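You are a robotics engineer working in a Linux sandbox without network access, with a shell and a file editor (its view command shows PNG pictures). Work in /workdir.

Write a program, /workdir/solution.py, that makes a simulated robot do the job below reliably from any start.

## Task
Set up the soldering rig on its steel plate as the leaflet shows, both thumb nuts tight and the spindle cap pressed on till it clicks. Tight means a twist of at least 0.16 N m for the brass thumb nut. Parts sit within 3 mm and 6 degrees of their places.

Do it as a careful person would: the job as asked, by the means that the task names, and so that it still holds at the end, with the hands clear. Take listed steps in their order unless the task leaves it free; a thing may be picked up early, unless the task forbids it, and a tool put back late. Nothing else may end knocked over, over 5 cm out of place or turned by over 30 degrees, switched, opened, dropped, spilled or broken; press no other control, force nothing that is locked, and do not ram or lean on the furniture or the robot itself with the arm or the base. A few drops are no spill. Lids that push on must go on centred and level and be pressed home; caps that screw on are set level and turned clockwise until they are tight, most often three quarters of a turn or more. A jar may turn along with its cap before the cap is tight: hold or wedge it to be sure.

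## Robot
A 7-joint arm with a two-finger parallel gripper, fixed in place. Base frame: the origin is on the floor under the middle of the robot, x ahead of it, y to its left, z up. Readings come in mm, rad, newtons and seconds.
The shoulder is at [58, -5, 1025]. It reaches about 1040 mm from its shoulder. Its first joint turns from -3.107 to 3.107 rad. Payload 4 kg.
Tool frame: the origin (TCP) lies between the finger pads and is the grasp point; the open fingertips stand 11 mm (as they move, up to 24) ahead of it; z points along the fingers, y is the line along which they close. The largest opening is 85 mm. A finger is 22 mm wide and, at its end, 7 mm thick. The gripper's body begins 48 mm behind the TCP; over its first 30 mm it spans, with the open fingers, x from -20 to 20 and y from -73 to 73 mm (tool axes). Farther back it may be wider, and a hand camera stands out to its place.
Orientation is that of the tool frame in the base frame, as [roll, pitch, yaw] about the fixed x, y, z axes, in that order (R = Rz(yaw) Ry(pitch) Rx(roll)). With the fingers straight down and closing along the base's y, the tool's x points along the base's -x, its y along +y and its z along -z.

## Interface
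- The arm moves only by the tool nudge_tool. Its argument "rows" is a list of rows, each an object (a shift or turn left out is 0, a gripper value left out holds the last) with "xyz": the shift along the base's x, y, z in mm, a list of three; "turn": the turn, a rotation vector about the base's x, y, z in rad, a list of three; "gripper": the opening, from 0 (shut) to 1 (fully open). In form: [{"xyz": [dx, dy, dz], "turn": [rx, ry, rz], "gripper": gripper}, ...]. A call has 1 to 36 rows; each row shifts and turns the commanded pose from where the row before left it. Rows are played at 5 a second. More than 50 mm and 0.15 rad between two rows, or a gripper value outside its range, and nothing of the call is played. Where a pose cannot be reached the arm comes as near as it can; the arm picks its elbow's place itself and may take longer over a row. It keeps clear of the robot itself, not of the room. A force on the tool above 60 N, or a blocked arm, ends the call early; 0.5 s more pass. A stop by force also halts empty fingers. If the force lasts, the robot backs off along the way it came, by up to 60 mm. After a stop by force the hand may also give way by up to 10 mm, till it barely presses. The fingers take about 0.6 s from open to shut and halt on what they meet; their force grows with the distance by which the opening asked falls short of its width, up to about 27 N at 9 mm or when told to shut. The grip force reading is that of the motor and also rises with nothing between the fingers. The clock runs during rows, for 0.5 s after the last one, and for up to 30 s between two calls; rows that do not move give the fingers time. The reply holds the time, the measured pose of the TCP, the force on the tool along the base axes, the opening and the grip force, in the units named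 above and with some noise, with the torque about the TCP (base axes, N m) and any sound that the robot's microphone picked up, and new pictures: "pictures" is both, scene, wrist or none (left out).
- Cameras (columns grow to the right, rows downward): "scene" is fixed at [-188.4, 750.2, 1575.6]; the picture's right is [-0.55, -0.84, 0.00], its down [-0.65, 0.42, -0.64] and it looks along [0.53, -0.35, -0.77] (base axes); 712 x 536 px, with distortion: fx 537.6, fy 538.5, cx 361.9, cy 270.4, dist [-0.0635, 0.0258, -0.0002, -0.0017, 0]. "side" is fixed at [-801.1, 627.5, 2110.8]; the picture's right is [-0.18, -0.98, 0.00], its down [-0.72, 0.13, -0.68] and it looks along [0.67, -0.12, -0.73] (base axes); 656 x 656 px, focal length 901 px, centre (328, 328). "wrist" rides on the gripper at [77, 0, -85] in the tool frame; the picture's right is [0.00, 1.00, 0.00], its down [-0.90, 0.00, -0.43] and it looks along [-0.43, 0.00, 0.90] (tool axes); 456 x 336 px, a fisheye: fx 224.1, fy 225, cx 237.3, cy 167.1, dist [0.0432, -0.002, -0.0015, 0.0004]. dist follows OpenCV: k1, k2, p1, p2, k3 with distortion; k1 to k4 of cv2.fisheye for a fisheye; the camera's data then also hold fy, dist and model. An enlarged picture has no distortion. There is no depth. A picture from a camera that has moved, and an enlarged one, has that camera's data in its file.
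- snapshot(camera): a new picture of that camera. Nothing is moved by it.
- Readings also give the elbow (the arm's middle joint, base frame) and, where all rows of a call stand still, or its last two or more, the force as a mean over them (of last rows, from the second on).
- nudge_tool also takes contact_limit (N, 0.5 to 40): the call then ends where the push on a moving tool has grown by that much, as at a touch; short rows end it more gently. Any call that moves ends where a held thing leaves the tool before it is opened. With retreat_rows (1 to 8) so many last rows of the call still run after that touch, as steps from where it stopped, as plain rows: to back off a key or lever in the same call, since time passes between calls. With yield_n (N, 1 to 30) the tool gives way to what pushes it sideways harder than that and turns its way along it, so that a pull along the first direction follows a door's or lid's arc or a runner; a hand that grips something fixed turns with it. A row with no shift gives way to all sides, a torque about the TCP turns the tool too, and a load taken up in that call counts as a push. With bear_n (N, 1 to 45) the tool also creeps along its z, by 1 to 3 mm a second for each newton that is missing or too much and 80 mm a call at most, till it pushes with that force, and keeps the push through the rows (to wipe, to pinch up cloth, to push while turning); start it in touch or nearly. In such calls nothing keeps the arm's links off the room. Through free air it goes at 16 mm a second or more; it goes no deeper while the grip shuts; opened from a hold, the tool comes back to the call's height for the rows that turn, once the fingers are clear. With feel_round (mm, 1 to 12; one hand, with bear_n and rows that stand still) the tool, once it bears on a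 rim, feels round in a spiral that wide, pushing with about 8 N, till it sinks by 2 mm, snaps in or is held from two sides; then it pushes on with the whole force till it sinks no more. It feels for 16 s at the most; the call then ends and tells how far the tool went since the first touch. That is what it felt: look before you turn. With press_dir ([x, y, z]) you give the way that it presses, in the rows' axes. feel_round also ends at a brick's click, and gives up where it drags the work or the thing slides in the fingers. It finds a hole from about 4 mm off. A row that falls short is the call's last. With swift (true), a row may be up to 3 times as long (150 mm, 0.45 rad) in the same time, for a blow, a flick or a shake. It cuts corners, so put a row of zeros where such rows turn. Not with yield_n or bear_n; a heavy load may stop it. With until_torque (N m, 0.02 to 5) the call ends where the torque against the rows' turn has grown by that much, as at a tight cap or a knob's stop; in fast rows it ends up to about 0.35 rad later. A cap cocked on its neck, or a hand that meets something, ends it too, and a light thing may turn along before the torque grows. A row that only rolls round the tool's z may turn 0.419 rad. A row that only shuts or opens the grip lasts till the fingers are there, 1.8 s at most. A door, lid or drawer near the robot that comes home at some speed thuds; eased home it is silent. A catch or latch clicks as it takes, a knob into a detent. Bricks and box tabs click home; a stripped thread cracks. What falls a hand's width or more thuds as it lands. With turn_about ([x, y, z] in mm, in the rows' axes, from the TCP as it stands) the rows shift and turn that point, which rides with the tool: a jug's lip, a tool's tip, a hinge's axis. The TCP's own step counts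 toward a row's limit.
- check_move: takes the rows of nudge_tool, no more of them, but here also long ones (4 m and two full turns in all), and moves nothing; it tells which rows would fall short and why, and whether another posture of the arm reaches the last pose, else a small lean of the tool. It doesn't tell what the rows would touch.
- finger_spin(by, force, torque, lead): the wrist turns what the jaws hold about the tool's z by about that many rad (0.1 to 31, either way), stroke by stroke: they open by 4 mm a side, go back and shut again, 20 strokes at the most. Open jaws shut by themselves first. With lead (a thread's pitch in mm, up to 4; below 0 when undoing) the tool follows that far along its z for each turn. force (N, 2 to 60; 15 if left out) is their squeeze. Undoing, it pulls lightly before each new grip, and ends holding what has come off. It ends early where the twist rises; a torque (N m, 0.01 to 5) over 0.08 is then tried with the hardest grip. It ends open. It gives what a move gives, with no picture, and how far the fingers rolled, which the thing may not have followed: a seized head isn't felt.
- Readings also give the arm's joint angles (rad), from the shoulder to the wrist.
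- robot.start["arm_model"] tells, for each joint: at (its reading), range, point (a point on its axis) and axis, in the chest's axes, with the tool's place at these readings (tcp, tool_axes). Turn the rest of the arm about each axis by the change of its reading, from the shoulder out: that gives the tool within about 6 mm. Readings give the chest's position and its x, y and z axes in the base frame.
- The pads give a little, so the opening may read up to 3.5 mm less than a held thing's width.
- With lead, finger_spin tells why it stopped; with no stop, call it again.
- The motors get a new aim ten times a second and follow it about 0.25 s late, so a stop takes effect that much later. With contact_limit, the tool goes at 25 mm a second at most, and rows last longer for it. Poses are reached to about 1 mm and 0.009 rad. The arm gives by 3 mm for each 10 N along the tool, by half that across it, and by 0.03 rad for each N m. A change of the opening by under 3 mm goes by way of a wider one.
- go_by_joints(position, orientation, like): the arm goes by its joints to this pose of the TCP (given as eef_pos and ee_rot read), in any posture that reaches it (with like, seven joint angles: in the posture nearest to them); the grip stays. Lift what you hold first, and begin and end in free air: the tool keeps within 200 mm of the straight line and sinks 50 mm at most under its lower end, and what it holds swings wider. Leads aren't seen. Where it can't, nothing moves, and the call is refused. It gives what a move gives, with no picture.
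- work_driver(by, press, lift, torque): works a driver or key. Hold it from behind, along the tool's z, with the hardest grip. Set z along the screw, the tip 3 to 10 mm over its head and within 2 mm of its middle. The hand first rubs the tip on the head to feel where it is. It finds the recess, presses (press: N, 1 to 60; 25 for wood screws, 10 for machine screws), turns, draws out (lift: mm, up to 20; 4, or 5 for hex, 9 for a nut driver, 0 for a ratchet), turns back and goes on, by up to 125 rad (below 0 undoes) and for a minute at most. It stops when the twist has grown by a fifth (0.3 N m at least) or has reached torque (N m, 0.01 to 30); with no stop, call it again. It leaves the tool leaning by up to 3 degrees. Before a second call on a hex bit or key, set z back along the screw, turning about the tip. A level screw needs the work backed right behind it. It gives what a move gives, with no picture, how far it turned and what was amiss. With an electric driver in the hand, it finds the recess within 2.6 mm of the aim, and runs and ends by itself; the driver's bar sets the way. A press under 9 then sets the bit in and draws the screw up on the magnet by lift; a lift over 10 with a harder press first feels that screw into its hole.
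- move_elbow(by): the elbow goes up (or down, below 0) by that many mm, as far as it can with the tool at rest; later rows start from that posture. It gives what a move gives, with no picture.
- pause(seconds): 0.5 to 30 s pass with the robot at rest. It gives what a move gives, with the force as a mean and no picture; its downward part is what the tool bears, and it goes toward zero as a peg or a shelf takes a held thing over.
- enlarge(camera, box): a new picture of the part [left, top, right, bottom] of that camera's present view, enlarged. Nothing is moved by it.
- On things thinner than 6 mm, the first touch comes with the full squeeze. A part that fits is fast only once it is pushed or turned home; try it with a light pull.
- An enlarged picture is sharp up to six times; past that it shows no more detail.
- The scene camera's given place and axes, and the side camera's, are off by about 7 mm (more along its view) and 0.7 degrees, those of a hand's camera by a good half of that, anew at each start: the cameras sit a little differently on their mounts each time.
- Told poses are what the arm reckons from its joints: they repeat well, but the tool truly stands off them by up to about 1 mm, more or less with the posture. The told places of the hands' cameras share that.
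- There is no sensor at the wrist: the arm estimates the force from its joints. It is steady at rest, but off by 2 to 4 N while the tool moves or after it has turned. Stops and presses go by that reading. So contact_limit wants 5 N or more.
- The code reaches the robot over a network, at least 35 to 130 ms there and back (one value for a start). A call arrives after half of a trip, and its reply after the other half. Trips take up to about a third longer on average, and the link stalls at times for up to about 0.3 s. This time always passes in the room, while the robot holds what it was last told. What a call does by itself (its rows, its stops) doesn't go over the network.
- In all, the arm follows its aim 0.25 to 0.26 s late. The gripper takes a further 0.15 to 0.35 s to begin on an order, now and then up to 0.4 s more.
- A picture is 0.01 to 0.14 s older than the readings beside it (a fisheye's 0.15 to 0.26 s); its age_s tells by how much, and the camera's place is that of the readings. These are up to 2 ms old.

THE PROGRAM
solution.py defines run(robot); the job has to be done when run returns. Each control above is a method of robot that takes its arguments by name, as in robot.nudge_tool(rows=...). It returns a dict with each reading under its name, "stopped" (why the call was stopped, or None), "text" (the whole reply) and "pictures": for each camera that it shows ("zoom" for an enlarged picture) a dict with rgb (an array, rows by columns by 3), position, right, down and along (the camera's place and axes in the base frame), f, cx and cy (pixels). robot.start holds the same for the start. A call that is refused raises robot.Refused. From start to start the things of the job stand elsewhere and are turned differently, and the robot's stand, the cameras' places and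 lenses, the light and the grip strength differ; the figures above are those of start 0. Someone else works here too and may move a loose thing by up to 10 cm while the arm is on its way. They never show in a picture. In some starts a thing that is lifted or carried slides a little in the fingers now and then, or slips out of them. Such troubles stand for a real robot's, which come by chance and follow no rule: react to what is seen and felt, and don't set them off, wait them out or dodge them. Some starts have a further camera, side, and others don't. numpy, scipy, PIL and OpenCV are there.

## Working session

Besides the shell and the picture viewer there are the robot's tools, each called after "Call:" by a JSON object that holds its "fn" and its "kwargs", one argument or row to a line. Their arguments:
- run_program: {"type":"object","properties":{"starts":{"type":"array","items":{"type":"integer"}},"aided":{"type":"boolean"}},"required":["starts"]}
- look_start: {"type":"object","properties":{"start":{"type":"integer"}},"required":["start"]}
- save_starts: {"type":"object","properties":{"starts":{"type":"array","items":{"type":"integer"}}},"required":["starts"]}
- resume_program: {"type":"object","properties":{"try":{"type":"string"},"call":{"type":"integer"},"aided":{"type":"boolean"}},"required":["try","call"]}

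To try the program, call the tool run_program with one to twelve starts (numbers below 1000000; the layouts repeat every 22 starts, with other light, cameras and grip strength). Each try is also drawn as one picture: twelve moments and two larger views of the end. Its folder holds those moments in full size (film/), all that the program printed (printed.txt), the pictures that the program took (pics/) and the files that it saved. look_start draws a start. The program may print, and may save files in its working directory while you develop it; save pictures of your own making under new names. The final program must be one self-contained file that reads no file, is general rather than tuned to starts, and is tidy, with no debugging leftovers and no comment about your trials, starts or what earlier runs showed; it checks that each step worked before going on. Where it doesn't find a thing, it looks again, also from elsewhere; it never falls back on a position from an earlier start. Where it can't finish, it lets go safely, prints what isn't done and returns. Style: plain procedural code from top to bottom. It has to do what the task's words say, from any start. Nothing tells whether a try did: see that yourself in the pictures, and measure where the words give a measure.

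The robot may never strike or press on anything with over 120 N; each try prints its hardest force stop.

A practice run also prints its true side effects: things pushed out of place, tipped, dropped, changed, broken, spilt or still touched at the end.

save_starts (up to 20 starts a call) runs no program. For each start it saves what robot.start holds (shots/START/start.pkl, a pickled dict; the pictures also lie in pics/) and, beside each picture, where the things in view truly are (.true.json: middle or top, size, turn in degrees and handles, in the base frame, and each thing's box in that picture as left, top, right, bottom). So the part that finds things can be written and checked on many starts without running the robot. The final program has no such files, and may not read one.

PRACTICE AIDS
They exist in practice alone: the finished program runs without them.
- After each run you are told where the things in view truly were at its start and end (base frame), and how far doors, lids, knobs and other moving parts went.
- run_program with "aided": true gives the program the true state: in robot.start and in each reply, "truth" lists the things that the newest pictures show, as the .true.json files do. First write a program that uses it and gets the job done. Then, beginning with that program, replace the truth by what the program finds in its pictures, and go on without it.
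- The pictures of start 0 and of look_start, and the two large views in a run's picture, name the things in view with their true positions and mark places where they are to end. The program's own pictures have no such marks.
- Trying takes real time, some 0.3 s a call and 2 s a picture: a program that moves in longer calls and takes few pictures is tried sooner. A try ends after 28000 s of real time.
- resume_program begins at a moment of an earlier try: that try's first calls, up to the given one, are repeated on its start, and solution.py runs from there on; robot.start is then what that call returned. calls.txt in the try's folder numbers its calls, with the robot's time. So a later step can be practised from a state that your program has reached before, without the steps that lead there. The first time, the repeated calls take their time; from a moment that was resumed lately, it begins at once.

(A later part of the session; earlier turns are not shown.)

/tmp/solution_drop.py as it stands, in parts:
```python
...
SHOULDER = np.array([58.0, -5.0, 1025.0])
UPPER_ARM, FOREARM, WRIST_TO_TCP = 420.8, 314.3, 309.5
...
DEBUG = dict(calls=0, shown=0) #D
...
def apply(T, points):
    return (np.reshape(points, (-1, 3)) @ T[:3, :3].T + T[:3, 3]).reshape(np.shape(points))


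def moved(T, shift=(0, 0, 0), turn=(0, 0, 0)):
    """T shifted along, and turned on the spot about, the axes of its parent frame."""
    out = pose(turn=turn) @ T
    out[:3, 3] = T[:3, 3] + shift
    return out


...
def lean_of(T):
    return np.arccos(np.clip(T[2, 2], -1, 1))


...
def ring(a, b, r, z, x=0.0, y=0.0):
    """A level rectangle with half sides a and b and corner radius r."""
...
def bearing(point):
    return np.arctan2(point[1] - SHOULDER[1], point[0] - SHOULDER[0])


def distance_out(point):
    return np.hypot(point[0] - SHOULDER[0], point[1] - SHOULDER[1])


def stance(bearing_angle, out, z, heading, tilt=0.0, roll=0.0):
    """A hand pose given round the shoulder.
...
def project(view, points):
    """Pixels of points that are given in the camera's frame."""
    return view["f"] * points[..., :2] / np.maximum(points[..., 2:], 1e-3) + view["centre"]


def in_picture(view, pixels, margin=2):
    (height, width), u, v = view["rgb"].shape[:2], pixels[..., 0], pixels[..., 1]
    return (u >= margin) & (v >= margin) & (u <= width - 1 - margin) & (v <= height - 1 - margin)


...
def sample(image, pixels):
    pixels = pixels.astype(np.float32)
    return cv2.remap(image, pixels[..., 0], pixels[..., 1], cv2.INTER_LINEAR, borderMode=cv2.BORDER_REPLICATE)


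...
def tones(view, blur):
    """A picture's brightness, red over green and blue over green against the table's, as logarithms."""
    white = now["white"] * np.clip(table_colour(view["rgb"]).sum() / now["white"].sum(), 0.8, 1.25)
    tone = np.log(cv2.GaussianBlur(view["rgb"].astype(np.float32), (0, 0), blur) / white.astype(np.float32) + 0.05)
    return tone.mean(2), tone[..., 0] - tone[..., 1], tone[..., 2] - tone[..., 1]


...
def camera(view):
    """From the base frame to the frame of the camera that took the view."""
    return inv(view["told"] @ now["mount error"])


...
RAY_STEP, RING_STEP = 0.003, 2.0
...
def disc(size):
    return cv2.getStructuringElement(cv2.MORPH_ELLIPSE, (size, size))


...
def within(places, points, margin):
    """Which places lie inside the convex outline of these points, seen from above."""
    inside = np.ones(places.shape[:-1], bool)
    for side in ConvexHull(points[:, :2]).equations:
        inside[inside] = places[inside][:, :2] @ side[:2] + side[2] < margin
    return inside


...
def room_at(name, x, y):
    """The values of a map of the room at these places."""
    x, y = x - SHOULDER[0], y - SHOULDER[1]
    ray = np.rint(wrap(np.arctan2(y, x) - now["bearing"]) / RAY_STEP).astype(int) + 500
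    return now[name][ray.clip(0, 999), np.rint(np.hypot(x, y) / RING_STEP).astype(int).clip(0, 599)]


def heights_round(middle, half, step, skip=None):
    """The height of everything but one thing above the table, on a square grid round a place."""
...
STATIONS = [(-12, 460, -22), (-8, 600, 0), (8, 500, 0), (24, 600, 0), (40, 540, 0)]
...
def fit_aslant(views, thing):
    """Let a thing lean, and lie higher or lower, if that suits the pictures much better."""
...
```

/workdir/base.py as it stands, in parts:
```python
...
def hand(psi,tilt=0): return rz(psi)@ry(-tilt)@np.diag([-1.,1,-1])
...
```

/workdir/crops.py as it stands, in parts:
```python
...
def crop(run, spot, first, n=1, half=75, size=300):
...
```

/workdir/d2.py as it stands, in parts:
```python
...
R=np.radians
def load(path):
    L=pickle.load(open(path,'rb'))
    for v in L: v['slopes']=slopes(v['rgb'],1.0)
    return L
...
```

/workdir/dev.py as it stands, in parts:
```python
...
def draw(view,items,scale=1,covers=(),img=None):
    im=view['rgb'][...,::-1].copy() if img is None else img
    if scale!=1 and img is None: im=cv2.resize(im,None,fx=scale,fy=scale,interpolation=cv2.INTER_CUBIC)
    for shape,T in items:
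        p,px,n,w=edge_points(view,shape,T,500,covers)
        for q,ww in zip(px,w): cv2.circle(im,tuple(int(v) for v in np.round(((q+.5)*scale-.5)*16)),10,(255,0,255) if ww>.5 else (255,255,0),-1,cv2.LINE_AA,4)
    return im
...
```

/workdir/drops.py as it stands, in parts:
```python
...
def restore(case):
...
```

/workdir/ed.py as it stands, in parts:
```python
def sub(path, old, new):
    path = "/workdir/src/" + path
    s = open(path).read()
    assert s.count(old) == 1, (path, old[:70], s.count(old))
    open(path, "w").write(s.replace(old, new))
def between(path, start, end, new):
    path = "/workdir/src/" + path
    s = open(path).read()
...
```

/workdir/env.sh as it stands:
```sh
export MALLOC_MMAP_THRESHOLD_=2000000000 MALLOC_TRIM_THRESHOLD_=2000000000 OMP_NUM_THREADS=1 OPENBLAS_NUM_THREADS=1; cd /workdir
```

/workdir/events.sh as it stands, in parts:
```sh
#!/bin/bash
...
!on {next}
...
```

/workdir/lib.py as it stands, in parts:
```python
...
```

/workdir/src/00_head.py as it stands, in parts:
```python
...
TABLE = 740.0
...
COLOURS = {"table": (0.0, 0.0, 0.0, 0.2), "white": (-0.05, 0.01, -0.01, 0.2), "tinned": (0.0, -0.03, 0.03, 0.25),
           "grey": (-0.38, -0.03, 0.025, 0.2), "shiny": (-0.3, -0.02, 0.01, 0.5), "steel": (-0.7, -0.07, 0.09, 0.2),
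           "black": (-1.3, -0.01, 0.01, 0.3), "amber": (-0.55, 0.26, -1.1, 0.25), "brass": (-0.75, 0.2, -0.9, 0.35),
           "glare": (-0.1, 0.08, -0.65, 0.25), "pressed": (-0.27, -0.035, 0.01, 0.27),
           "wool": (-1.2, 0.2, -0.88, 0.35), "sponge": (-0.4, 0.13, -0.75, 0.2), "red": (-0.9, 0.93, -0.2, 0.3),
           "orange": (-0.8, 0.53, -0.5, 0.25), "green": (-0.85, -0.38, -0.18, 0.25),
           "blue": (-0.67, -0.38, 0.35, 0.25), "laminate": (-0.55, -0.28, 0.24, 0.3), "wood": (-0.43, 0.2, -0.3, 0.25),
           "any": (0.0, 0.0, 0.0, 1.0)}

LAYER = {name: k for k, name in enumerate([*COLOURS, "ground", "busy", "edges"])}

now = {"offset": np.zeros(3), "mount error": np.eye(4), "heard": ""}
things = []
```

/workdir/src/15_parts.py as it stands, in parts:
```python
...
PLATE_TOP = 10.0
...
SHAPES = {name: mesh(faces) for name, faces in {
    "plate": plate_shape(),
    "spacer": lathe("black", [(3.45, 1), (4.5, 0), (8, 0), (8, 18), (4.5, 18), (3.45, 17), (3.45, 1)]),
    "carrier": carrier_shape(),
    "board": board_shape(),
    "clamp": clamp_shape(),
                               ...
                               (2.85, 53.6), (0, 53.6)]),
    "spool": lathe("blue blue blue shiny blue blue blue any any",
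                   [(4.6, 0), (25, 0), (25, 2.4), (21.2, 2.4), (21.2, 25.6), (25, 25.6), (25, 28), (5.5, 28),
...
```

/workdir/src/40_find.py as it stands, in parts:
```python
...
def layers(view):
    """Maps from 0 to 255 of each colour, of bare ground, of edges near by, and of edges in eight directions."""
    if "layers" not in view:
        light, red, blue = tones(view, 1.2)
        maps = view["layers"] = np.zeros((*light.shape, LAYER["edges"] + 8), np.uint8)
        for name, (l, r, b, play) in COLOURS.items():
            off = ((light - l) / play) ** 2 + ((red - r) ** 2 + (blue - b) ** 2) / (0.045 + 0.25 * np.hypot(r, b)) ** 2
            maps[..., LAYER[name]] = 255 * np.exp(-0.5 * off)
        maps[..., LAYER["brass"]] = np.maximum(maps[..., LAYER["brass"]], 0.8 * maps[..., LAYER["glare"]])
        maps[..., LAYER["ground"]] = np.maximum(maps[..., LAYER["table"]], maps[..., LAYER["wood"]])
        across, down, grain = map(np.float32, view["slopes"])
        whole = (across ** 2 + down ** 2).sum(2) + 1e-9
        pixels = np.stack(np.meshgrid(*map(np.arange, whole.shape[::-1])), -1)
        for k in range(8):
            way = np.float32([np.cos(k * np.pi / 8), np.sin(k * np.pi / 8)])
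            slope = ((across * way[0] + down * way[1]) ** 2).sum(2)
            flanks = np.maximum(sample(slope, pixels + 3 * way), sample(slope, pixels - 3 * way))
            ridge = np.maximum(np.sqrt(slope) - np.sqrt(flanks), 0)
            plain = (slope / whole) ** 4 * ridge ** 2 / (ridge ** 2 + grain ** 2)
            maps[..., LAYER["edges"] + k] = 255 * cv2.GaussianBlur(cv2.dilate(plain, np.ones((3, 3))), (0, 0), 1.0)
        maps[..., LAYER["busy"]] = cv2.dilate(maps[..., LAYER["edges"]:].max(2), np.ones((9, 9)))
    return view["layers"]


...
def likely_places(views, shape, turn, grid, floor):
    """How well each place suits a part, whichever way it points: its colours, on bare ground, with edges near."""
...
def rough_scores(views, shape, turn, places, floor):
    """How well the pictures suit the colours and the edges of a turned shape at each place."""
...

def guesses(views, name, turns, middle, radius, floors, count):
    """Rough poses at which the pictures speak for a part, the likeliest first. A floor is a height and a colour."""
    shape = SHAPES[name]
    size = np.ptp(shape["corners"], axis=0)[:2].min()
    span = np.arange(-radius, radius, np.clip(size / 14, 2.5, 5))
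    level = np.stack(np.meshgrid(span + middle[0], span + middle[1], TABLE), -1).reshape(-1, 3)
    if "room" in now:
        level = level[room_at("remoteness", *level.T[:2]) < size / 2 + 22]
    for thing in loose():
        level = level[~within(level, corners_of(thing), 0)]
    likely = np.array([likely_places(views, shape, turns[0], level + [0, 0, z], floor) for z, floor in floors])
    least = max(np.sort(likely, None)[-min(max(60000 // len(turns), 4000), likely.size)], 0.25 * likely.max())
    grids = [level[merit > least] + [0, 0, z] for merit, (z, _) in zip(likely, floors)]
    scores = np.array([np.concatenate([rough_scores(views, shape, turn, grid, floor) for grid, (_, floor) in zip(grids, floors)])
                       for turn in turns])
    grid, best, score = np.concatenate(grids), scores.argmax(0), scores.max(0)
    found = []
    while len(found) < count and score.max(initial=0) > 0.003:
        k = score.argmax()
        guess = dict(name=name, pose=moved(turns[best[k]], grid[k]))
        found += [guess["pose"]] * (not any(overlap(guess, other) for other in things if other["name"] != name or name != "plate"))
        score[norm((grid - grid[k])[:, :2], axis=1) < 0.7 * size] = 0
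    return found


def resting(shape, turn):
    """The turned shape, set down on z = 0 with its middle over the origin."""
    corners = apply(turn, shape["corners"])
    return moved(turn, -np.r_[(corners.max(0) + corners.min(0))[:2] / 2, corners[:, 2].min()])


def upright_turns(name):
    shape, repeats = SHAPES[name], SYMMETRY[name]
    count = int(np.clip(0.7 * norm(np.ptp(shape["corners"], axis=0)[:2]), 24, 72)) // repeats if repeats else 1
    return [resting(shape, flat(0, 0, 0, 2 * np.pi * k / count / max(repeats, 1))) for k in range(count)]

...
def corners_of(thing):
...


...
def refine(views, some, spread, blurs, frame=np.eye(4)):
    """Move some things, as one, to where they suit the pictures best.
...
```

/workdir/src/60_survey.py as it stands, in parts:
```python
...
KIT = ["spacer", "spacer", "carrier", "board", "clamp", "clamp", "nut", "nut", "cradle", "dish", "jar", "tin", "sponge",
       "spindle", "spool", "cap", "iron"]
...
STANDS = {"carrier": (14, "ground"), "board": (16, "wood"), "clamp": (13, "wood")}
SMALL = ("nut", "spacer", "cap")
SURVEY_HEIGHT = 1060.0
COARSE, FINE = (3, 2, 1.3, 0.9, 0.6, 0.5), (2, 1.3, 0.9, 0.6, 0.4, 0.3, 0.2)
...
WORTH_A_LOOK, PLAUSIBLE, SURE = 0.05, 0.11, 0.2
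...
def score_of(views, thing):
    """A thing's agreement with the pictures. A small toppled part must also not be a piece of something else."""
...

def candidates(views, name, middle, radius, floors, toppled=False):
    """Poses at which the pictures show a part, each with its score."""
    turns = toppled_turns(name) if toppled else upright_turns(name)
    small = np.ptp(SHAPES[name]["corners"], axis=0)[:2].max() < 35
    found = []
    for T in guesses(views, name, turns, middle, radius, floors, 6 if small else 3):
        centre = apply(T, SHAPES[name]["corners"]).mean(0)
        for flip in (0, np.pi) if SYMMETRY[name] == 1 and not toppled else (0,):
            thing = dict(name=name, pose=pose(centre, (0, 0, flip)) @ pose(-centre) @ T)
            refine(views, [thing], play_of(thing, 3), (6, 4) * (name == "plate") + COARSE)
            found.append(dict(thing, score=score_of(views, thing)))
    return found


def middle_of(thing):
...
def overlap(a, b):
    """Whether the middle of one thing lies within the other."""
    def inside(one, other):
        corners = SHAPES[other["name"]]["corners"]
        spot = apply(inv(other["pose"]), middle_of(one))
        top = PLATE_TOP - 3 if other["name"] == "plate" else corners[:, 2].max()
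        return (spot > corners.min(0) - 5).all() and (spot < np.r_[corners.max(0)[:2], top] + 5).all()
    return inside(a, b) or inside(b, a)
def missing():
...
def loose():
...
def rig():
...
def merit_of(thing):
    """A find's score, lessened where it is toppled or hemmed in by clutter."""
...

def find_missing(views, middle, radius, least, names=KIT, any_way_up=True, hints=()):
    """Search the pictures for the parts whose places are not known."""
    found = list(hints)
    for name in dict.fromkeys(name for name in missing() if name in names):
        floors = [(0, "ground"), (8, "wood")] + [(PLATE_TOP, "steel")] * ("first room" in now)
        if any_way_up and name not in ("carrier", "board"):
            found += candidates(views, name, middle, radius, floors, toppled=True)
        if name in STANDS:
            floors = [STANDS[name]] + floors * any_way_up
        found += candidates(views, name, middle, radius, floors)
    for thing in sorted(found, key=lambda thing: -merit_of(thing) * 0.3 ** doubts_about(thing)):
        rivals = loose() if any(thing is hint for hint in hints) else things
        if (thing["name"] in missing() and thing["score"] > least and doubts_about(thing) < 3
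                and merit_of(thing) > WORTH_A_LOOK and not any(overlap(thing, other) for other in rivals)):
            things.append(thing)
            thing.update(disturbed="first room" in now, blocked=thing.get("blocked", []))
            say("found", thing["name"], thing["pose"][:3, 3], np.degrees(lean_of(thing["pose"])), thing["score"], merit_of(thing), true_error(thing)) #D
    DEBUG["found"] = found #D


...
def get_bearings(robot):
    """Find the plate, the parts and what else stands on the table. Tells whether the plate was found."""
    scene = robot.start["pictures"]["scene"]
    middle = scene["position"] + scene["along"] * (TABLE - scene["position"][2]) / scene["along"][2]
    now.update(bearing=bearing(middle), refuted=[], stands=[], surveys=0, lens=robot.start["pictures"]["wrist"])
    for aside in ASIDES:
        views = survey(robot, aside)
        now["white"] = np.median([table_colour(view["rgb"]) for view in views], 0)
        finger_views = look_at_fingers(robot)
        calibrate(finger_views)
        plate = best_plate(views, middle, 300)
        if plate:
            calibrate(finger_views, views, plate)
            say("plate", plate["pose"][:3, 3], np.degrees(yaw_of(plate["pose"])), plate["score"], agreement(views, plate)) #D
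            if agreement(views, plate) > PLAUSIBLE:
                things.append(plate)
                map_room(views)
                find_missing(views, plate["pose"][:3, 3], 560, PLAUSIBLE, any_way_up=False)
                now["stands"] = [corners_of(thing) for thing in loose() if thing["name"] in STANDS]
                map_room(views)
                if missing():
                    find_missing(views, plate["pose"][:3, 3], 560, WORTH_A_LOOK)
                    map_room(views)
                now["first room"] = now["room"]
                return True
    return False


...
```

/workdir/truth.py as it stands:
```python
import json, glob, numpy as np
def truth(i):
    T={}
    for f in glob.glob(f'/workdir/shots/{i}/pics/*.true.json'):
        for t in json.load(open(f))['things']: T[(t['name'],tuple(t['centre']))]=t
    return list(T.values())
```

```bash
. /workdir/env.sh; cat > d51.py <<'EOF'
from drops import *
C = pickle.load(open('/tmp/cases.pkl', 'rb'))
for k, spot in ((0, (286, 577, 754)), (3, (265, 484, 746)), (14, (414, 490, 753)), (16, (425, 452, 774)), (24, (324, 439, 754))):
    V = restore(C[k])
    for v in V:
        px = project(v, apply(camera(v), np.array(spot) + ring(12, 12, 12, 0)))
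        if in_picture(v, px).all(): print(k, np.median(sample(np.dstack(tones(v, 1.2)).astype('f4'), px[None])[0], 0), end=' | ')
    print()
EOF
python3 d51.py
```

```text
0 [-0.49 -0.21  0.2 ] | 0 [-0.77 -0.41  0.27] | 
3 [-0.87 -0.42  0.28] | 3 [-0.91 -0.51  0.3 ] | 
14 [-0.56 -0.06  0.07] | 
16 [-0.71 -0.12  0.04] | 16 [-0.9  -0.35 -0.12] | 
24 [-0.88 -0.47  0.29] | 24 [-1.03 -0.52  0.3 ] | 
```

```bash
. /workdir/env.sh; cp -r src src_v3; python3 - <<'EOF'
from ed import *
sub("00_head.py", '''"blue": (-0.67, -0.38, 0.35, 0.25), "laminate": (-0.55, -0.28, 0.24, 0.3), "wood": (-0.43, 0.2, -0.3, 0.25),
           "any": (0.0, 0.0, 0.0, 1.0)}

LAYER = {name: k for k, name in enumerate([*COLOURS, "ground", "busy", "edges"])}''',
'''"blue": (-0.7, -0.43, 0.4, 0.28), "laminate": (-0.72, -0.35, 0.26, 0.33), "wood": (-0.43, 0.2, -0.3, 0.25)}
LAYER = {name: k for k, name in enumerate([*COLOURS, "any", "ground", "busy", "edges"])}''')
sub("15_parts.py", '"blue blue blue shiny blue blue blue any any"', '"blue blue blue steel blue blue blue any any"')
sub("40_find.py", '''        maps[..., LAYER["ground"]] = np''', '''        maps[..., LAYER["any"]] = 128
        maps[..., LAYER["ground"]] = np''')
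between("40_find.py", "def guesses(", "def resting(", '''def guesses(views, name, turns, middle, radius, floors, count):
    """Rough poses at which the pictures speak for a part, the likeliest first.

    A floor is a height and the colour round the part; one of any colour counts only where something is so high.
    """
    shape = SHAPES[name]
    size = np.ptp(shape["corners"], axis=0)[:2].min()
    step = np.clip(size / 14, 2.5, 5)
    span = np.arange(-radius, radius, step)
    level = np.stack(np.meshgrid(span + middle[0], span + middle[1], TABLE), -1).reshape(-1, 3)
    fair = room_at("remoteness", *level.T[:2]) < size / 2 + 22 if "room" in now else np.ones(len(level), bool)
    if floors[0][1] == "any":
        heights = heights_round(middle, radius, step).clip(0, 60)
        low, high = (spread(heights, disc(int(size / step) + 3)).ravel() for spread in (cv2.erode, cv2.dilate))
        grids = [level[fair & (low - 9 < z) & (z < high + 5)] + [0, 0, z] for z, _ in floors]
    else:
        for thing in loose():
            fair &= ~within(level, corners_of(thing), 0)
        grids = [level[fair] + [0, 0, z] for z, _ in floors]
    likely = [likely_places(views, shape, turns[0], grid, floor) for grid, (_, floor) in zip(grids, floors)]
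    ranked = np.sort(np.concatenate([[0], *likely]))[-max(60000 // len(turns), 4000):]
    grids = [grid[merit > max(ranked[0], 0.25 * ranked[-1])] for grid, merit in zip(grids, likely)]
    scores = np.array([np.concatenate([rough_scores(views, shape, turn, grid, floor) for grid, (_, floor) in zip(grids, floors)])
                       for turn in turns])
    grid, best, score = np.concatenate(grids), scores.argmax(0), scores.max(0)
    found = []
    while len(found) < count and score.max(initial=0) > 0.003:
        k = score.argmax()
        guess = dict(name=name, pose=moved(turns[best[k]], grid[k]))
        found += [guess["pose"]] * (not any(overlap(guess, other) for other in things if other["name"] != name or name != "plate"))
        score[norm((grid - grid[k])[:, :2], axis=1) < 0.7 * size] = 0
    return found


''')
sub("60_survey.py", '''        top = PLATE_TOP - 3 if other["name"] == "plate" else corners[:, 2].max()
        return (spot > corners.min(0) - 5).all() and (spot < np.r_[corners.max(0)[:2], top] + 5).all()''',
'''        top = PLATE_TOP if other["name"] == "plate" else corners[:, 2].max() + (-2 if "seated" in other else 5)
        return (spot > corners.min(0) - 5).all() and (spot < np.r_[corners.max(0)[:2] + 5, top]).all()''')
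sub("60_survey.py", '''            found.append(dict(thing, score=score_of(views, thing)))
    return found
''', '''            if floors[0][1] == "any":
                fit_aslant(views, thing)
            found.append(dict(thing, score=score_of(views, thing)))
    return found
''')
between("60_survey.py", "def find_missing(", "    for thing in sorted(found", '''def find_missing(views, middle, radius, least, names=KIT, any_way_up=True, hints=()):
    """Search the pictures for the parts whose places are not known; round where one fell, also on top of other things."""
    found = list(hints)
    for name in dict.fromkeys(name for name in missing() if name in names):
        floors = [(0, "ground"), (8, "wood")] * (any_way_up or name not in STANDS)
        searches = [(middle, radius, floors)]
        if name in now["fell"]:
            searches.append((now["fell"][name], 110, HEAPS) if radius > 110 else (middle, radius, HEAPS))
        for search in searches:
            if any_way_up and name not in ("carrier", "board"):
                found += candidates(views, name, *search, toppled=True)
        floors += [STANDS[name]] if name in STANDS else []
        for search in searches:
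            found += candidates(views, name, *search)
''')
sub("60_survey.py", '''SMALL = (''', '''HEAPS = [(height, "any") for height in range(0, 50, 8)]
SMALL = (''')
sub("60_survey.py", "refuted=[], stands=[],", "refuted=[], stands=[], fell={},")
EOF
cat > d52.py <<'EOF'
from drops import *
C = pickle.load(open('/tmp/cases.pkl', 'rb'))
d2.say = lambda *a: None
tiles = []
for k in ([int(a) for a in sys.argv[2:]] or range(len(C))):
    c = C[k]; V = restore(c); t = time.time(); now['fell'] = {c['name']: c['at']}; now['refuted'] = []
    refine(V, rig(), (3, 3, 0.3, 0, 0, 0.02), COARSE)
    n = len(things)
    find_missing(V, things[0]['pose'][:3, 3], 600, WORTH_A_LOOK, [c['name']])
    F = sorted(DEBUG['found'], key=merit_of, reverse=True)[:3]
    got = things[-1] if len(things) > n else None
    print(k, c['run'][-2:], c['name'], f'{time.time() - t:.0f}s', 'GOT' if got else 'none', *[f"{'*' if g is got else ''}{np.round(middle_of(g)).astype(int)} l{np.degrees(lean_of(g['pose'])):.0f} s{g['score']:.2f} m{merit_of(g):.2f} |" for g in F], flush=True)
    g = got or (F[0] if F else None)
    tile = np.zeros((230, 230, 3), 'u1')
    if g:
        v = min(V, key=lambda v: norm(project(v, apply(camera(v), middle_of(g))) - np.array(v['rgb'].shape[1::-1]) / 2))
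        im = draw(v, [(SHAPES[g['name']], camera(v) @ g['pose'])], gain=1.25)
        u = project(v, apply(camera(v), middle_of(g))); r = 60 * v['f'] / apply(camera(v), middle_of(g))[2]
        tile = cv2.warpAffine(im, np.array([[115 / r, 0, 115 - u[0] * 115 / r], [0, 115 / r, 115 - u[1] * 115 / r]]), (230, 230))
    cv2.putText(tile, f"{k} {c['name']} {'GOT' if got else 'none'}", (4, 16), 0, .55, (0, 0, 255), 2); tiles.append(tile)
tiles += [tiles[0] * 0] * (-len(tiles) % 7)
cv2.imwrite(sys.argv[1], np.vstack([np.hstack(tiles[k:k + 7]) for k in range(0, len(tiles), 7)]))
EOF
export OMP_NUM_THREADS=1; (python3 d52.py /tmp/a.png $(seq 0 18) > /tmp/a.txt 2>&1 &  python3 d52.py /tmp/b.png $(seq 19 37) > /tmp/b.txt 2>&1; wait); cat /tmp/a.txt /tmp/b.txt; python3 -c "
import cv2, numpy as np
cv2.imwrite('/tmp/c.png', np.vstack([cv2.imread('/tmp/a.png'), cv2.imread('/tmp/b.png')]))"
```

```text
Still running in the background as job /tmp/bash_jobs.1000/0ccf98f752cb (pid 20175).
```

View /tmp/c.png

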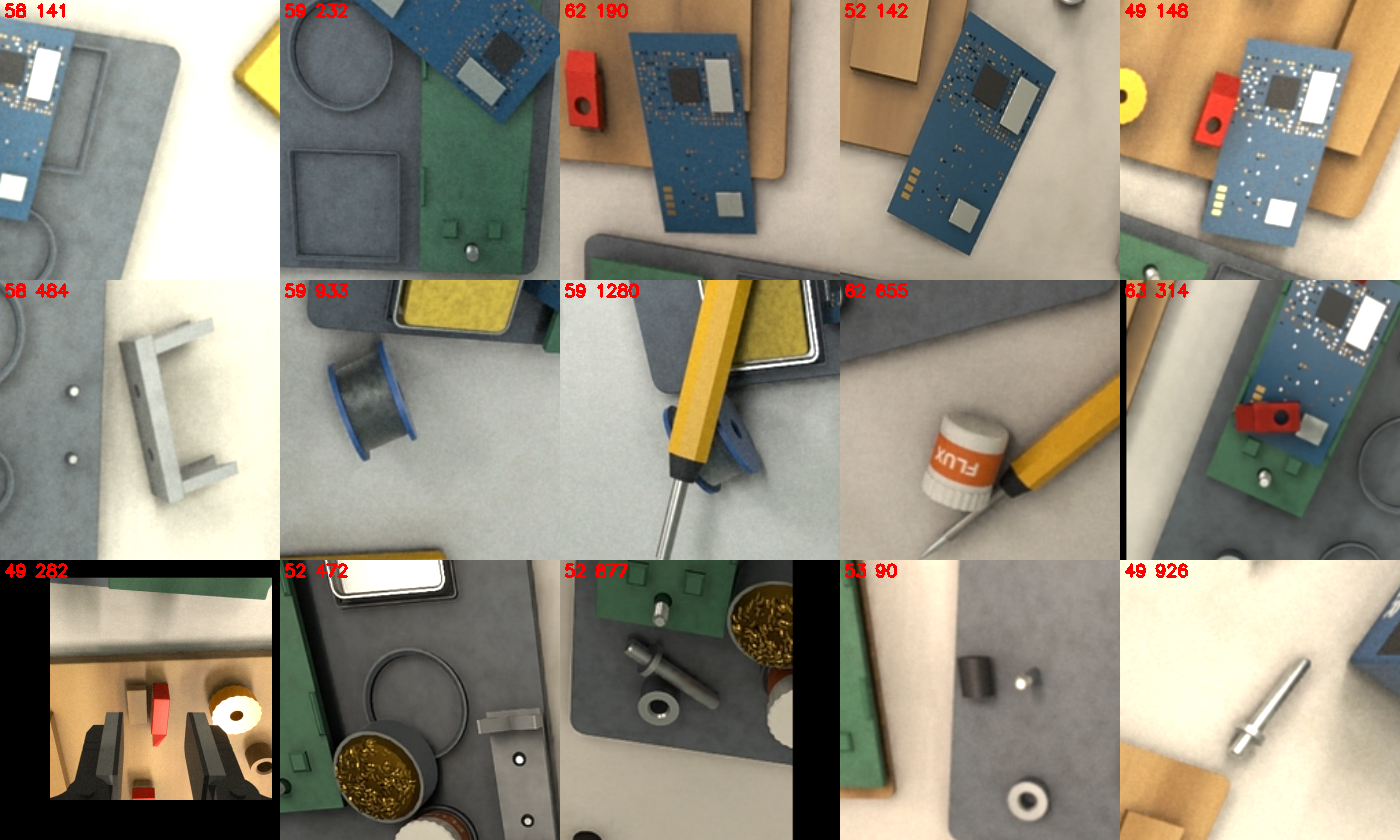

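```bash
sleep 200; cat /tmp/a.txt /tmp/b.txt; top -bn1 | head -12
```

```text
0 49 board 36s GOT *[286 577 756] l11 s0.37 m0.34 | [287 580 750] l0 s0.14 m0.14 | [313 557 757] l0 s0.02 m0.02 |
1 49 tin 68s GOT *[575 366 755] l178 s0.18 m0.13 | [574 367 764] l133 s0.12 m0.06 | [580 366 755] l0 s0.04 m0.04 |
2 49 iron 54s GOT *[571 262 749] l0 s0.20 m0.20 | [571 262 749] l0 s0.20 m0.20 | [571 262 748] l176 s0.23 m0.15 |
3 52 board 30s GOT *[265 485 746] l12 s0.45 m0.28 | [265 484 742] l0 s0.23 m0.23 | [265 485 746] l12 s0.22 m0.14 |
4 52 dish 61s GOT *[361 497 746] l0 s0.25 m0.25 | [361 497 746] l0 s0.25 m0.25 | [856 388 768] l89 s0.17 m0.12 |
5 52 tin 60s none [321 445 798] l83 s0.05 m0.03 | [459 376 803] l0 s0.01 m0.01 | [495 378 756] l92 s0.03 m0.01 |
6 52 sponge 25s GOT *[324 527 749] l0 s0.57 m0.57 | [324 527 749] l0 s0.57 m0.57 | [324 527 749] l179 s0.57 m0.39 |
7 52 spindle 75s GOT *[887 372 762] l41 s0.25 m0.13 | [850 368 761] l44 s0.23 m0.11 | [865 370 763] l34 s0.21 m0.11 |
8 53 spacer 35s GOT *[390 376 757] l0 s0.08 m0.08 | [390 376 757] l0 s0.08 m0.08 | [391 374 758] l88 s0.09 m0.06 |
9 53 dish 76s GOT *[403 577 747] l0 s0.12 m0.12 | [403 577 747] l0 s0.12 m0.12 | [402 576 752] l174 s0.18 m0.12 |
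10 53 jar 49s GOT *[488 272 760] l0 s0.31 m0.31 | [488 272 760] l0 s0.31 m0.31 | [485 274 760] l169 s0.18 m0.11 |
11 53 tin 56s GOT *[614 311 762] l5 s0.13 m0.12 | [620 310 755] l0 s0.12 m0.12 | [620 310 755] l0 s0.12 m0.12 |
12 56 carrier 27s GOT *[208 391 744] l0 s0.26 m0.26 | [208 391 744] l0 s0.26 m0.26 | [182 417 744] l0 s0.08 m0.08 |
13 56 iron 113s GOT *[445 151 749] l0 s0.15 m0.15 | [445 151 749] l0 s0.15 m0.15 | [443 155 754] l86 s0.18 m0.12 |
19 59 spool 66s none [386 434 780] l86 s0.03 m0.02 | [391 369 772] l87 s0.02 m0.02 | [351 417 799] l89 s0.02 m0.01 |
20 59 iron 69s GOT *[430 337 792] l11 s0.33 m0.31 | [430 337 793] l12 s0.34 m0.21 | [430 337 792] l143 s0.34 m0.17 |
21 60 spool 58s GOT *[519 207 754] l0 s0.52 m0.52 | [519 207 754] l0 s0.52 m0.52 | [519 207 754] l179 s0.53 m0.37 |
22 60 iron 66s GOT *[ 414 -163  749] l3 s0.28 m0.08 | [ 414 -163  749] l0 s0.26 m0.07 | [ 414 -163  749] l0 s0.26 m0.07 |
23 62 carrier 17s GOT *[330 230 758] l0 s0.24 m0.13 | [330 231 759] l0 s0.20 m0.12 | [328 270 758] l0 s0.04 m0.04 |
24 62 board 43s GOT *[325 440 753] l15 s0.41 m0.12 | [325 440 752] l14 s0.18 m0.05 | [323 439 742] l0 s0.10 m0.05 |
25 62 jar 71s GOT *[578 191 755] l92 s0.20 m0.14 | [ 46 608 767] l130 s0.12 m0.05 | [ 72 712 769] l127 s0.09 m0.05 |
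26 62 tin 54s GOT *[666 318 755] l0 s0.18 m0.18 | [666 318 755] l0 s0.18 m0.18 | [665 318 756] l46 s0.08 m0.02 |
27 62 sponge 35s GOT *[427 537 748] l0 s0.61 m0.61 | [427 537 748] l0 s0.61 m0.61 | [427 537 747] l179 s0.61 m0.43 |
28 63 spacer 45s GOT *[170 449 746] l86 s0.36 m0.24 | [170 449 746] l87 s0.36 m0.24 | [171 450 749] l0 s0.07 m0.07 |
29 63 clamp 48s GOT *[244 445 780] l4 s0.20 m0.20 | [244 445 781] l0 s0.17 m0.17 | [244 445 781] l0 s0.17 m0.17 |
30 63 cradle 46s none [-75 961 757] l172 s0.08 m0.01 | [359 767 758] l0 s0.04 m0.01 | [773 580 760] l176 s0.08 m0.01 |
31 63 dish 98s none [365 549 798] l90 s0.07 m0.05 | [361 509 818] l104 s0.07 m0.04 | [321 810 746] l0 s0.03 m0.02 |
top - 18:07:38 up 13:31,  0 users,  load average: 2.13, 2.03, 1.47
Tasks: 85 total, 3 running, 82 sleep, 0 d-sleep, 0 stopped, 0 zombie
%Cpu(s): 97.8 us,  2.2 sy,  0.0 ni,  0.0 id,  0.0 wa,  0.0 hi,  0.0 si,  0.0 st 
MiB Mem :   3984.8 total,   2841.7 free,    913.1 used,    468.4 buff/cache     
MiB Swap:      0.0 total,      0.0 free,      0.0 used.   3071.7 avail Mem 

  PID USER      PR  NI    VIRT    RES    SHR S  %CPU  %MEM     TIME+ COMMAND
20184 agent     20   0  705268 333104  51680 R  90.5   8.2  13:04.58 python3.13
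20181 agent     20   0  701788 329744  51784 R  86.0   8.1  13:05.93 python3.13
20210 agent     20   0    8484   5532   3276 R   4.5   0.1   0:00.02 top
    1 root      10 -10   63396  12356   9372 S   0.0   0.3   2:28.01 process_a+
    2 root      20   0       0      0      0 S   0.0   0.0   0:00.05 kthreadd
```

```bash
. /workdir/env.sh; cat > d53.py <<'EOF'
from d2 import *
seen = set()
for p in sorted(glob.glob('/workdir/runs/02[2-8]*/state_survey.pkl'))[::-1]:
    lay = int(p.split('start')[1].split('/')[0]) % 22
    if lay in seen: continue
    seen.add(lay)
    _, n, t = pickle.load(open(p, 'rb')); now.clear(); now.update(n); things[:] = t
    a, o = np.nonzero(now['room'] >= 500)
    if not len(a): print(lay, 'no wall'); continue
    ang = now['bearing'] + RAY_STEP * (a - 500); W = np.c_[2 * o * np.cos(ang), 2 * o * np.sin(ang)][::7]
    def gap(hand):
        wrist = hand[:3, 3] - WRIST_TO_TCP * hand[:3, 2] - SHOULDER; span = norm(wrist)
        up = [0, 0, 1] - wrist * wrist[2] / span ** 2; foot = min((span ** 2 + UPPER_ARM ** 2 - FOREARM ** 2) / (2 * span), UPPER_ARM)
        e = wrist * foot / span + np.sqrt(UPPER_ARM ** 2 - foot ** 2) * up / norm(up)
        return norm(W - e[:2], axis=1).min()
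    G = sorted((round(gap(stance(bearing(middle_of(g)), distance_out(middle_of(g)), 770, -1.5))), g['name']) for g in things)
    S = [round(gap(stance(now['bearing'] + R(o + s), out, 1060, -np.pi / 2, R(tilt)))) for s in (0, -8) for o, out, tilt in STATIONS[:2]]
    print(lay, round(norm(W, axis=1).min()), G[:3], S)
EOF
python3 d53.py; cat /tmp/a.txt /tmp/b.txt | awk '$1>13 && $1<19 || $1>31'
```

```text
19 268 [(133, 'tin'), (137, 'spool'), (180, 'cradle')] [307, 305, 285, 265]
18 450 [(233, 'spool'), (294, 'cradle'), (311, 'iron')] [425, 359, 402, 321]
16 348 [(195, 'cap'), (224, 'iron'), (249, 'tin')] [370, 341, 346, 301]
15 330 [(189, 'cradle'), (213, 'cap'), (239, 'iron')] [359, 343, 337, 303]
14 398 [(208, 'tin'), (217, 'cradle'), (230, 'iron')] [387, 329, 364, 291]
12 306 [(155, 'jar'), (208, 'cradle'), (217, 'iron')] [326, 297, 303, 256]
9 352 [(186, 'spool'), (218, 'jar'), (218, 'tin')] [359, 316, 336, 277]
8 402 [(215, 'iron'), (273, 'cradle'), (276, 'cap')] [393, 337, 370, 299]
5 356 [(192, 'cradle'), (195, 'tin'), (234, 'iron')] [371, 333, 348, 294]
17 450 [(252, 'cradle'), (277, 'iron'), (306, 'tin')] [433, 371, 410, 333]
13 350 [(168, 'tin'), (218, 'cradle'), (219, 'iron')] [372, 340, 349, 299]
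10 360 [(194, 'cap'), (222, 'iron'), (232, 'cradle')] [387, 368, 364, 328]
7 304 [(167, 'jar'), (199, 'tin'), (240, 'cradle')] [321, 287, 298, 247]
1 398 [(223, 'jar'), (231, 'spool'), (236, 'cap')] [385, 325, 362, 287]
0 352 [(196, 'tin'), (207, 'iron'), (223, 'cradle')] [369, 332, 345, 292]
2 392 [(194, 'cap'), (226, 'jar'), (229, 'tin')] [378, 318, 355, 280]
11 314 [(178, 'tin'), (194, 'cap'), (195, 'iron')] [342, 324, 320, 284]
6 352 [(196, 'iron'), (245, 'jar'), (256, 'tin')] [372, 338, 349, 298]
4 306 [(159, 'cradle'), (170, 'spool'), (212, 'iron')] [330, 305, 307, 265]
3 358 [(180, 'tin'), (213, 'cradle'), (222, 'iron')] [381, 353, 358, 313]
```

```bash
cat /tmp/a.txt /tmp/b.txt | awk '$1>13 && $1<19 || $1>31'
```

```text
14 58 board 59s GOT *[361 438 758] l0 s0.36 m0.36 | [385 411 757] l0 s0.04 m0.04 | [216 752 741] l0 s0.06 m0.02 |
15 58 cradle 63s GOT *[522 445 754] l90 s0.22 m0.15 | [507 422 754] l90 s0.07 m0.05 | [521 441 758] l0 s0.05 m0.05 |
16 59 board 58s GOT *[434 479 757] l0 s0.06 m0.06 | [431 463 757] l0 s0.03 m0.03 | [364 501 773] l0 s0.02 m0.02 |
17 59 jar 112s none [275 586 768] l0 s0.02 m0.02 | [274 585 767] l177 s0.02 m0.01 | [402 787 757] l85 s0.06 m0.01 |
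18 59 spindle 106s GOT *[352 606 775] l0 s0.40 m0.40 | [355 609 767] l0 s0.40 m0.40 | [355 609 767] l0 s0.40 m0.40 |
32 63 tin 112s none [277 590 782] l85 s0.04 m0.03 | [194 433 800] l98 s0.04 m0.02 | [395 461 774] l142 s0.04 m0.02 |
33 63 spindle 80s GOT *[362 591 747] l98 s0.19 m0.12 | [356 590 747] l98 s0.19 m0.12 | [347 579 759] l48 s0.22 m0.11 |
34 63 cap 107s GOT *[331 389 801] l3 s0.34 m0.33 | [334 371 763] l0 s0.29 m0.29 | [331 389 800] l140 s0.13 m0.06 |
35 63 iron 83s GOT *[449 452 749] l0 s0.26 m0.26 | [449 452 749] l0 s0.26 m0.26 | [446 440 749] l0 s0.15 m0.15 |
36 58 carrier 37s GOT *[322 318 751] l13 s0.22 m0.13 | [321 316 745] l0 s0.10 m0.10 | [303 341 758] l0 s0.05 m0.05 |
37 61 nut 36s GOT *[361 502 754] l0 s0.41 m0.41 | [361 502 754] l0 s0.41 m0.41 | [362 503 754] l14 s0.36 m0.22 |
```

View /tmp/c.png

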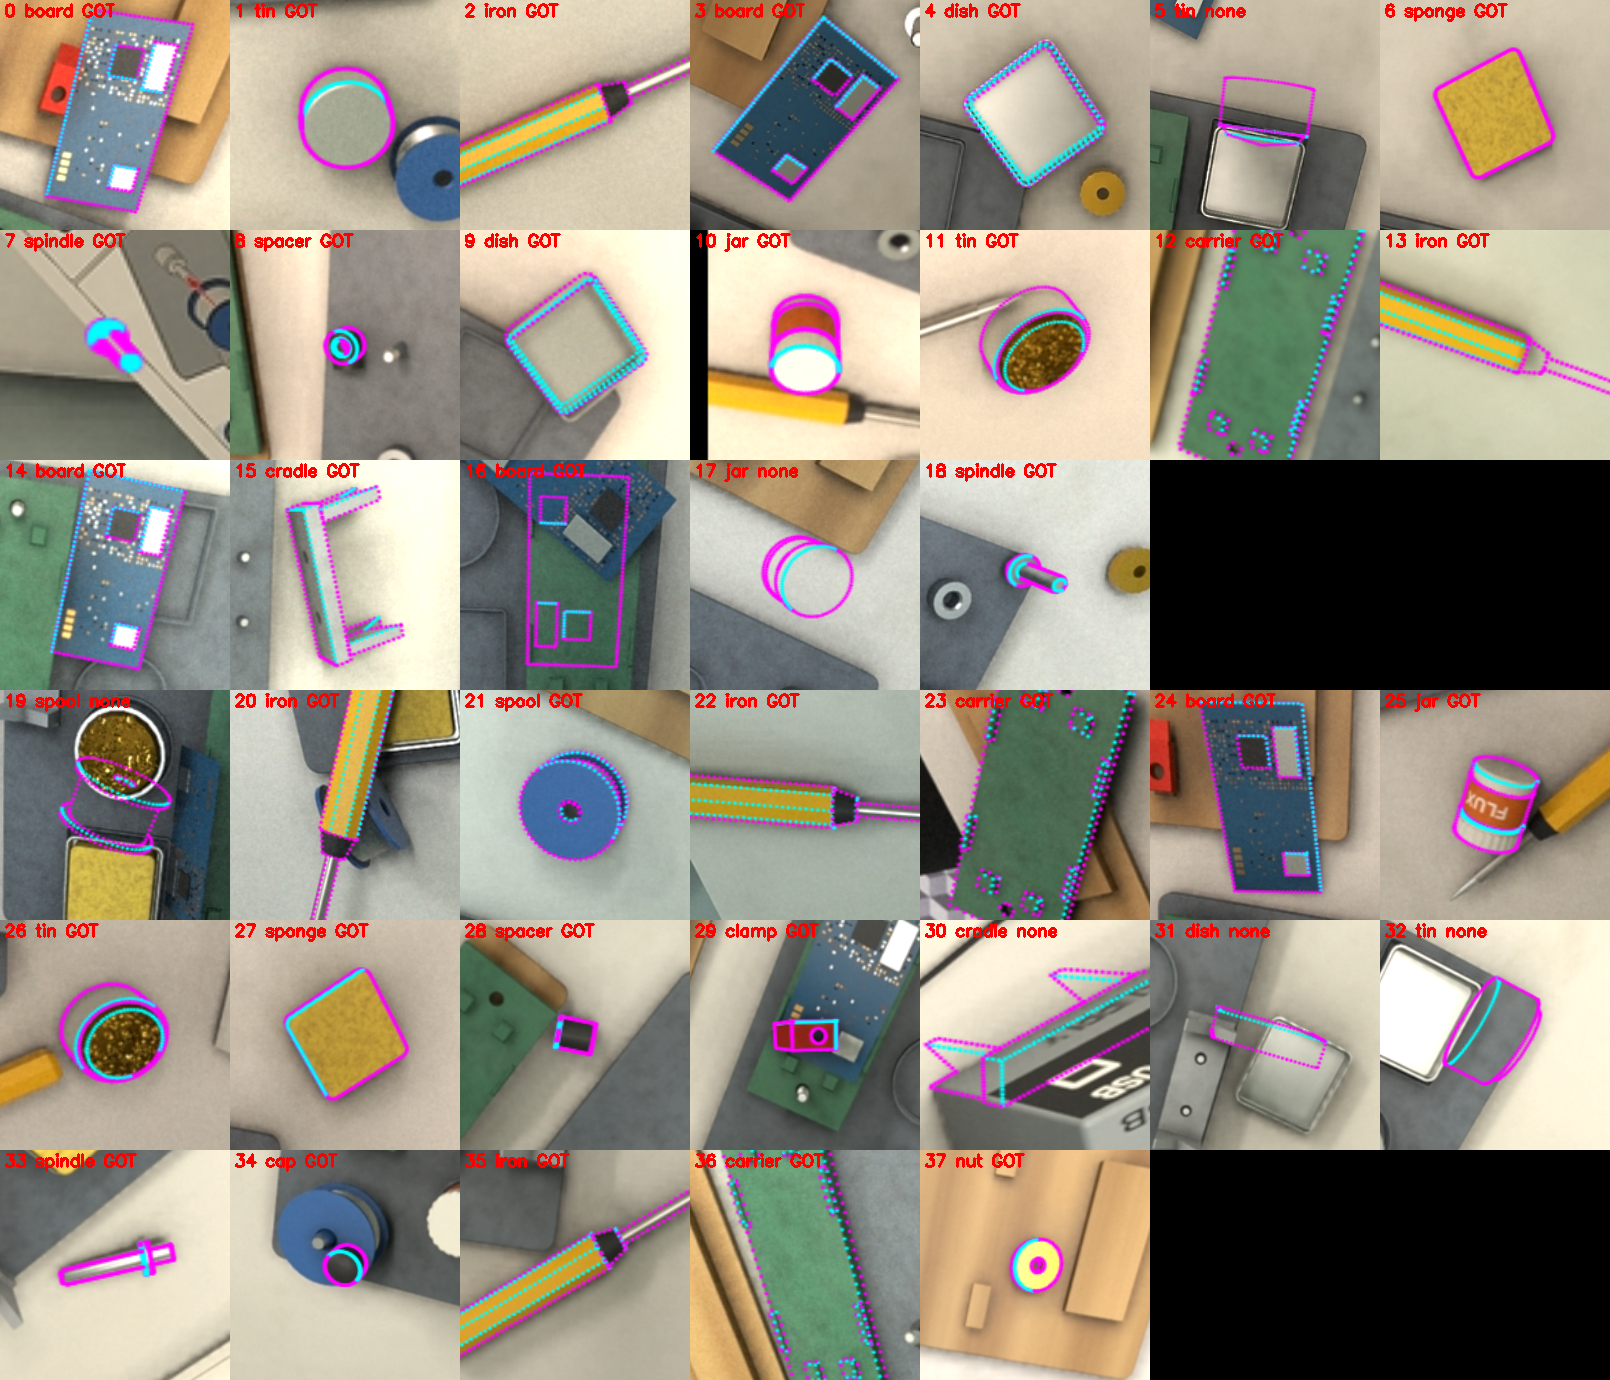

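```bash
. /workdir/env.sh; cat > d54.py <<'EOF'
from drops import *
C = pickle.load(open('/tmp/cases.pkl', 'rb'))
T = {5: (402, 362, 771), 7: (430, 257, 758), 16: (425, 452, 774), 17: (312, 368, 757), 19: (469, 341, 764), 30: (575, 414, 757), 31: (402, 552, 746), 32: (290, 520, 770), 13: (376, 121, 749)}
tiles = []
for k, spot in T.items():
    V = restore(C[k]); spot = np.array(spot, float)
    vs = [(i, np.round(project(v, apply(camera(v), spot))).astype(int).tolist()) for i, v in enumerate(V) if in_picture(v, project(v, apply(camera(v), spot)), -20)]
    near = [(g['name'], 'seated' in g, np.round(middle_of(g))) for g in things if norm(middle_of(g) - spot) < 60]
    print(k, C[k]['name'], 'fell', np.round(norm((spot - C[k]['at'])[:2])), 'remote', room_at('remoteness', *spot[:2]), 'room', room_at('room', *spot[:2]), V[0]['rgb'].shape, vs, near)
    tiles.append(crop(C[k]['run'], spot, C[k]['call'], half=90, size=300)[0])
tiles += [tiles[0] * 0]
cv2.imwrite('/tmp/c.png', np.vstack([np.hstack(tiles[:5]), np.hstack(tiles[5:])]))
EOF
python3 d54.py;  W=170 N=400 ./events.sh 028_start63 | grep -A6 "DROPPED tin"
```

```text
5 tin fell 0.0 remote -150.0 room 0.0 (456, 456, 3) [(3, [436, 185]), (4, [126, 178]), (7, [123, 370])] [('plate', False, array([391., 341., 765.]))]
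7 spindle fell 20.0 remote -109.5 room 0.0 (456, 456, 3) [(0, [392, 245]), (1, [25, 244]), (3, [398, 442]), (4, [81, 474])] [('jar', True, array([450., 310., 770.]))]
16 board fell 46.0 remote -112.625 room 0.0 (456, 456, 3) [(4, [254, 219]), (7, [211, 426])] [('plate', False, array([378., 474., 766.])), ('carrier', True, array([439., 480., 773.]))]
17 jar fell 135.0 remote -10.0 room 0.0 (456, 456, 3) [(3, [394, 247]), (4, [74, 248]), (6, [407, 398]), (7, [48, 401])] []
19 spool fell 61.0 remote -104.6875 room 0.0 (456, 456, 3) [(1, [159, 175]), (4, [189, 421])] []
30 cradle fell 71.0 remote -59.125 room 0.0 (456, 456, 3) [(0, [471, 435]), (1, [103, 433])] []
31 dish fell 70.0 remote -83.5 room 0.0 (456, 456, 3) [(2, [144, -12]), (4, [343, 258]), (5, [6, 256]), (7, [264, 459])] [('tin', False, array([416., 538., 763.]))]
32 tin fell 20.0 remote -145.0 room 0.0 (456, 456, 3) [(4, [187, -3]), (7, [220, 266]), (10, [219, 453])] [('plate', False, array([292., 480., 766.])), ('dish', True, array([253., 558., 757.]))]
13 iron fell 130.0 remote 2.0 room 0.0 (456, 456, 3) [(0, [243, 240]), (3, [278, 439])] []
tin: [828]   DROPPED tin 14 [300.38 503.06 847.56] 74.0
tin: [831]   LOST 0.0
tin: [856] look round 0.56
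tin: [881] look round 0.56
tin: [906] look round 0.56
tin: [906] found tin [302.85 493.66 760.52] 6.15 0.06 0.06 TRUE d=[ 1.6 -2.2 -5.4] tilt=167/6
tin: [939] look round 0.59
```

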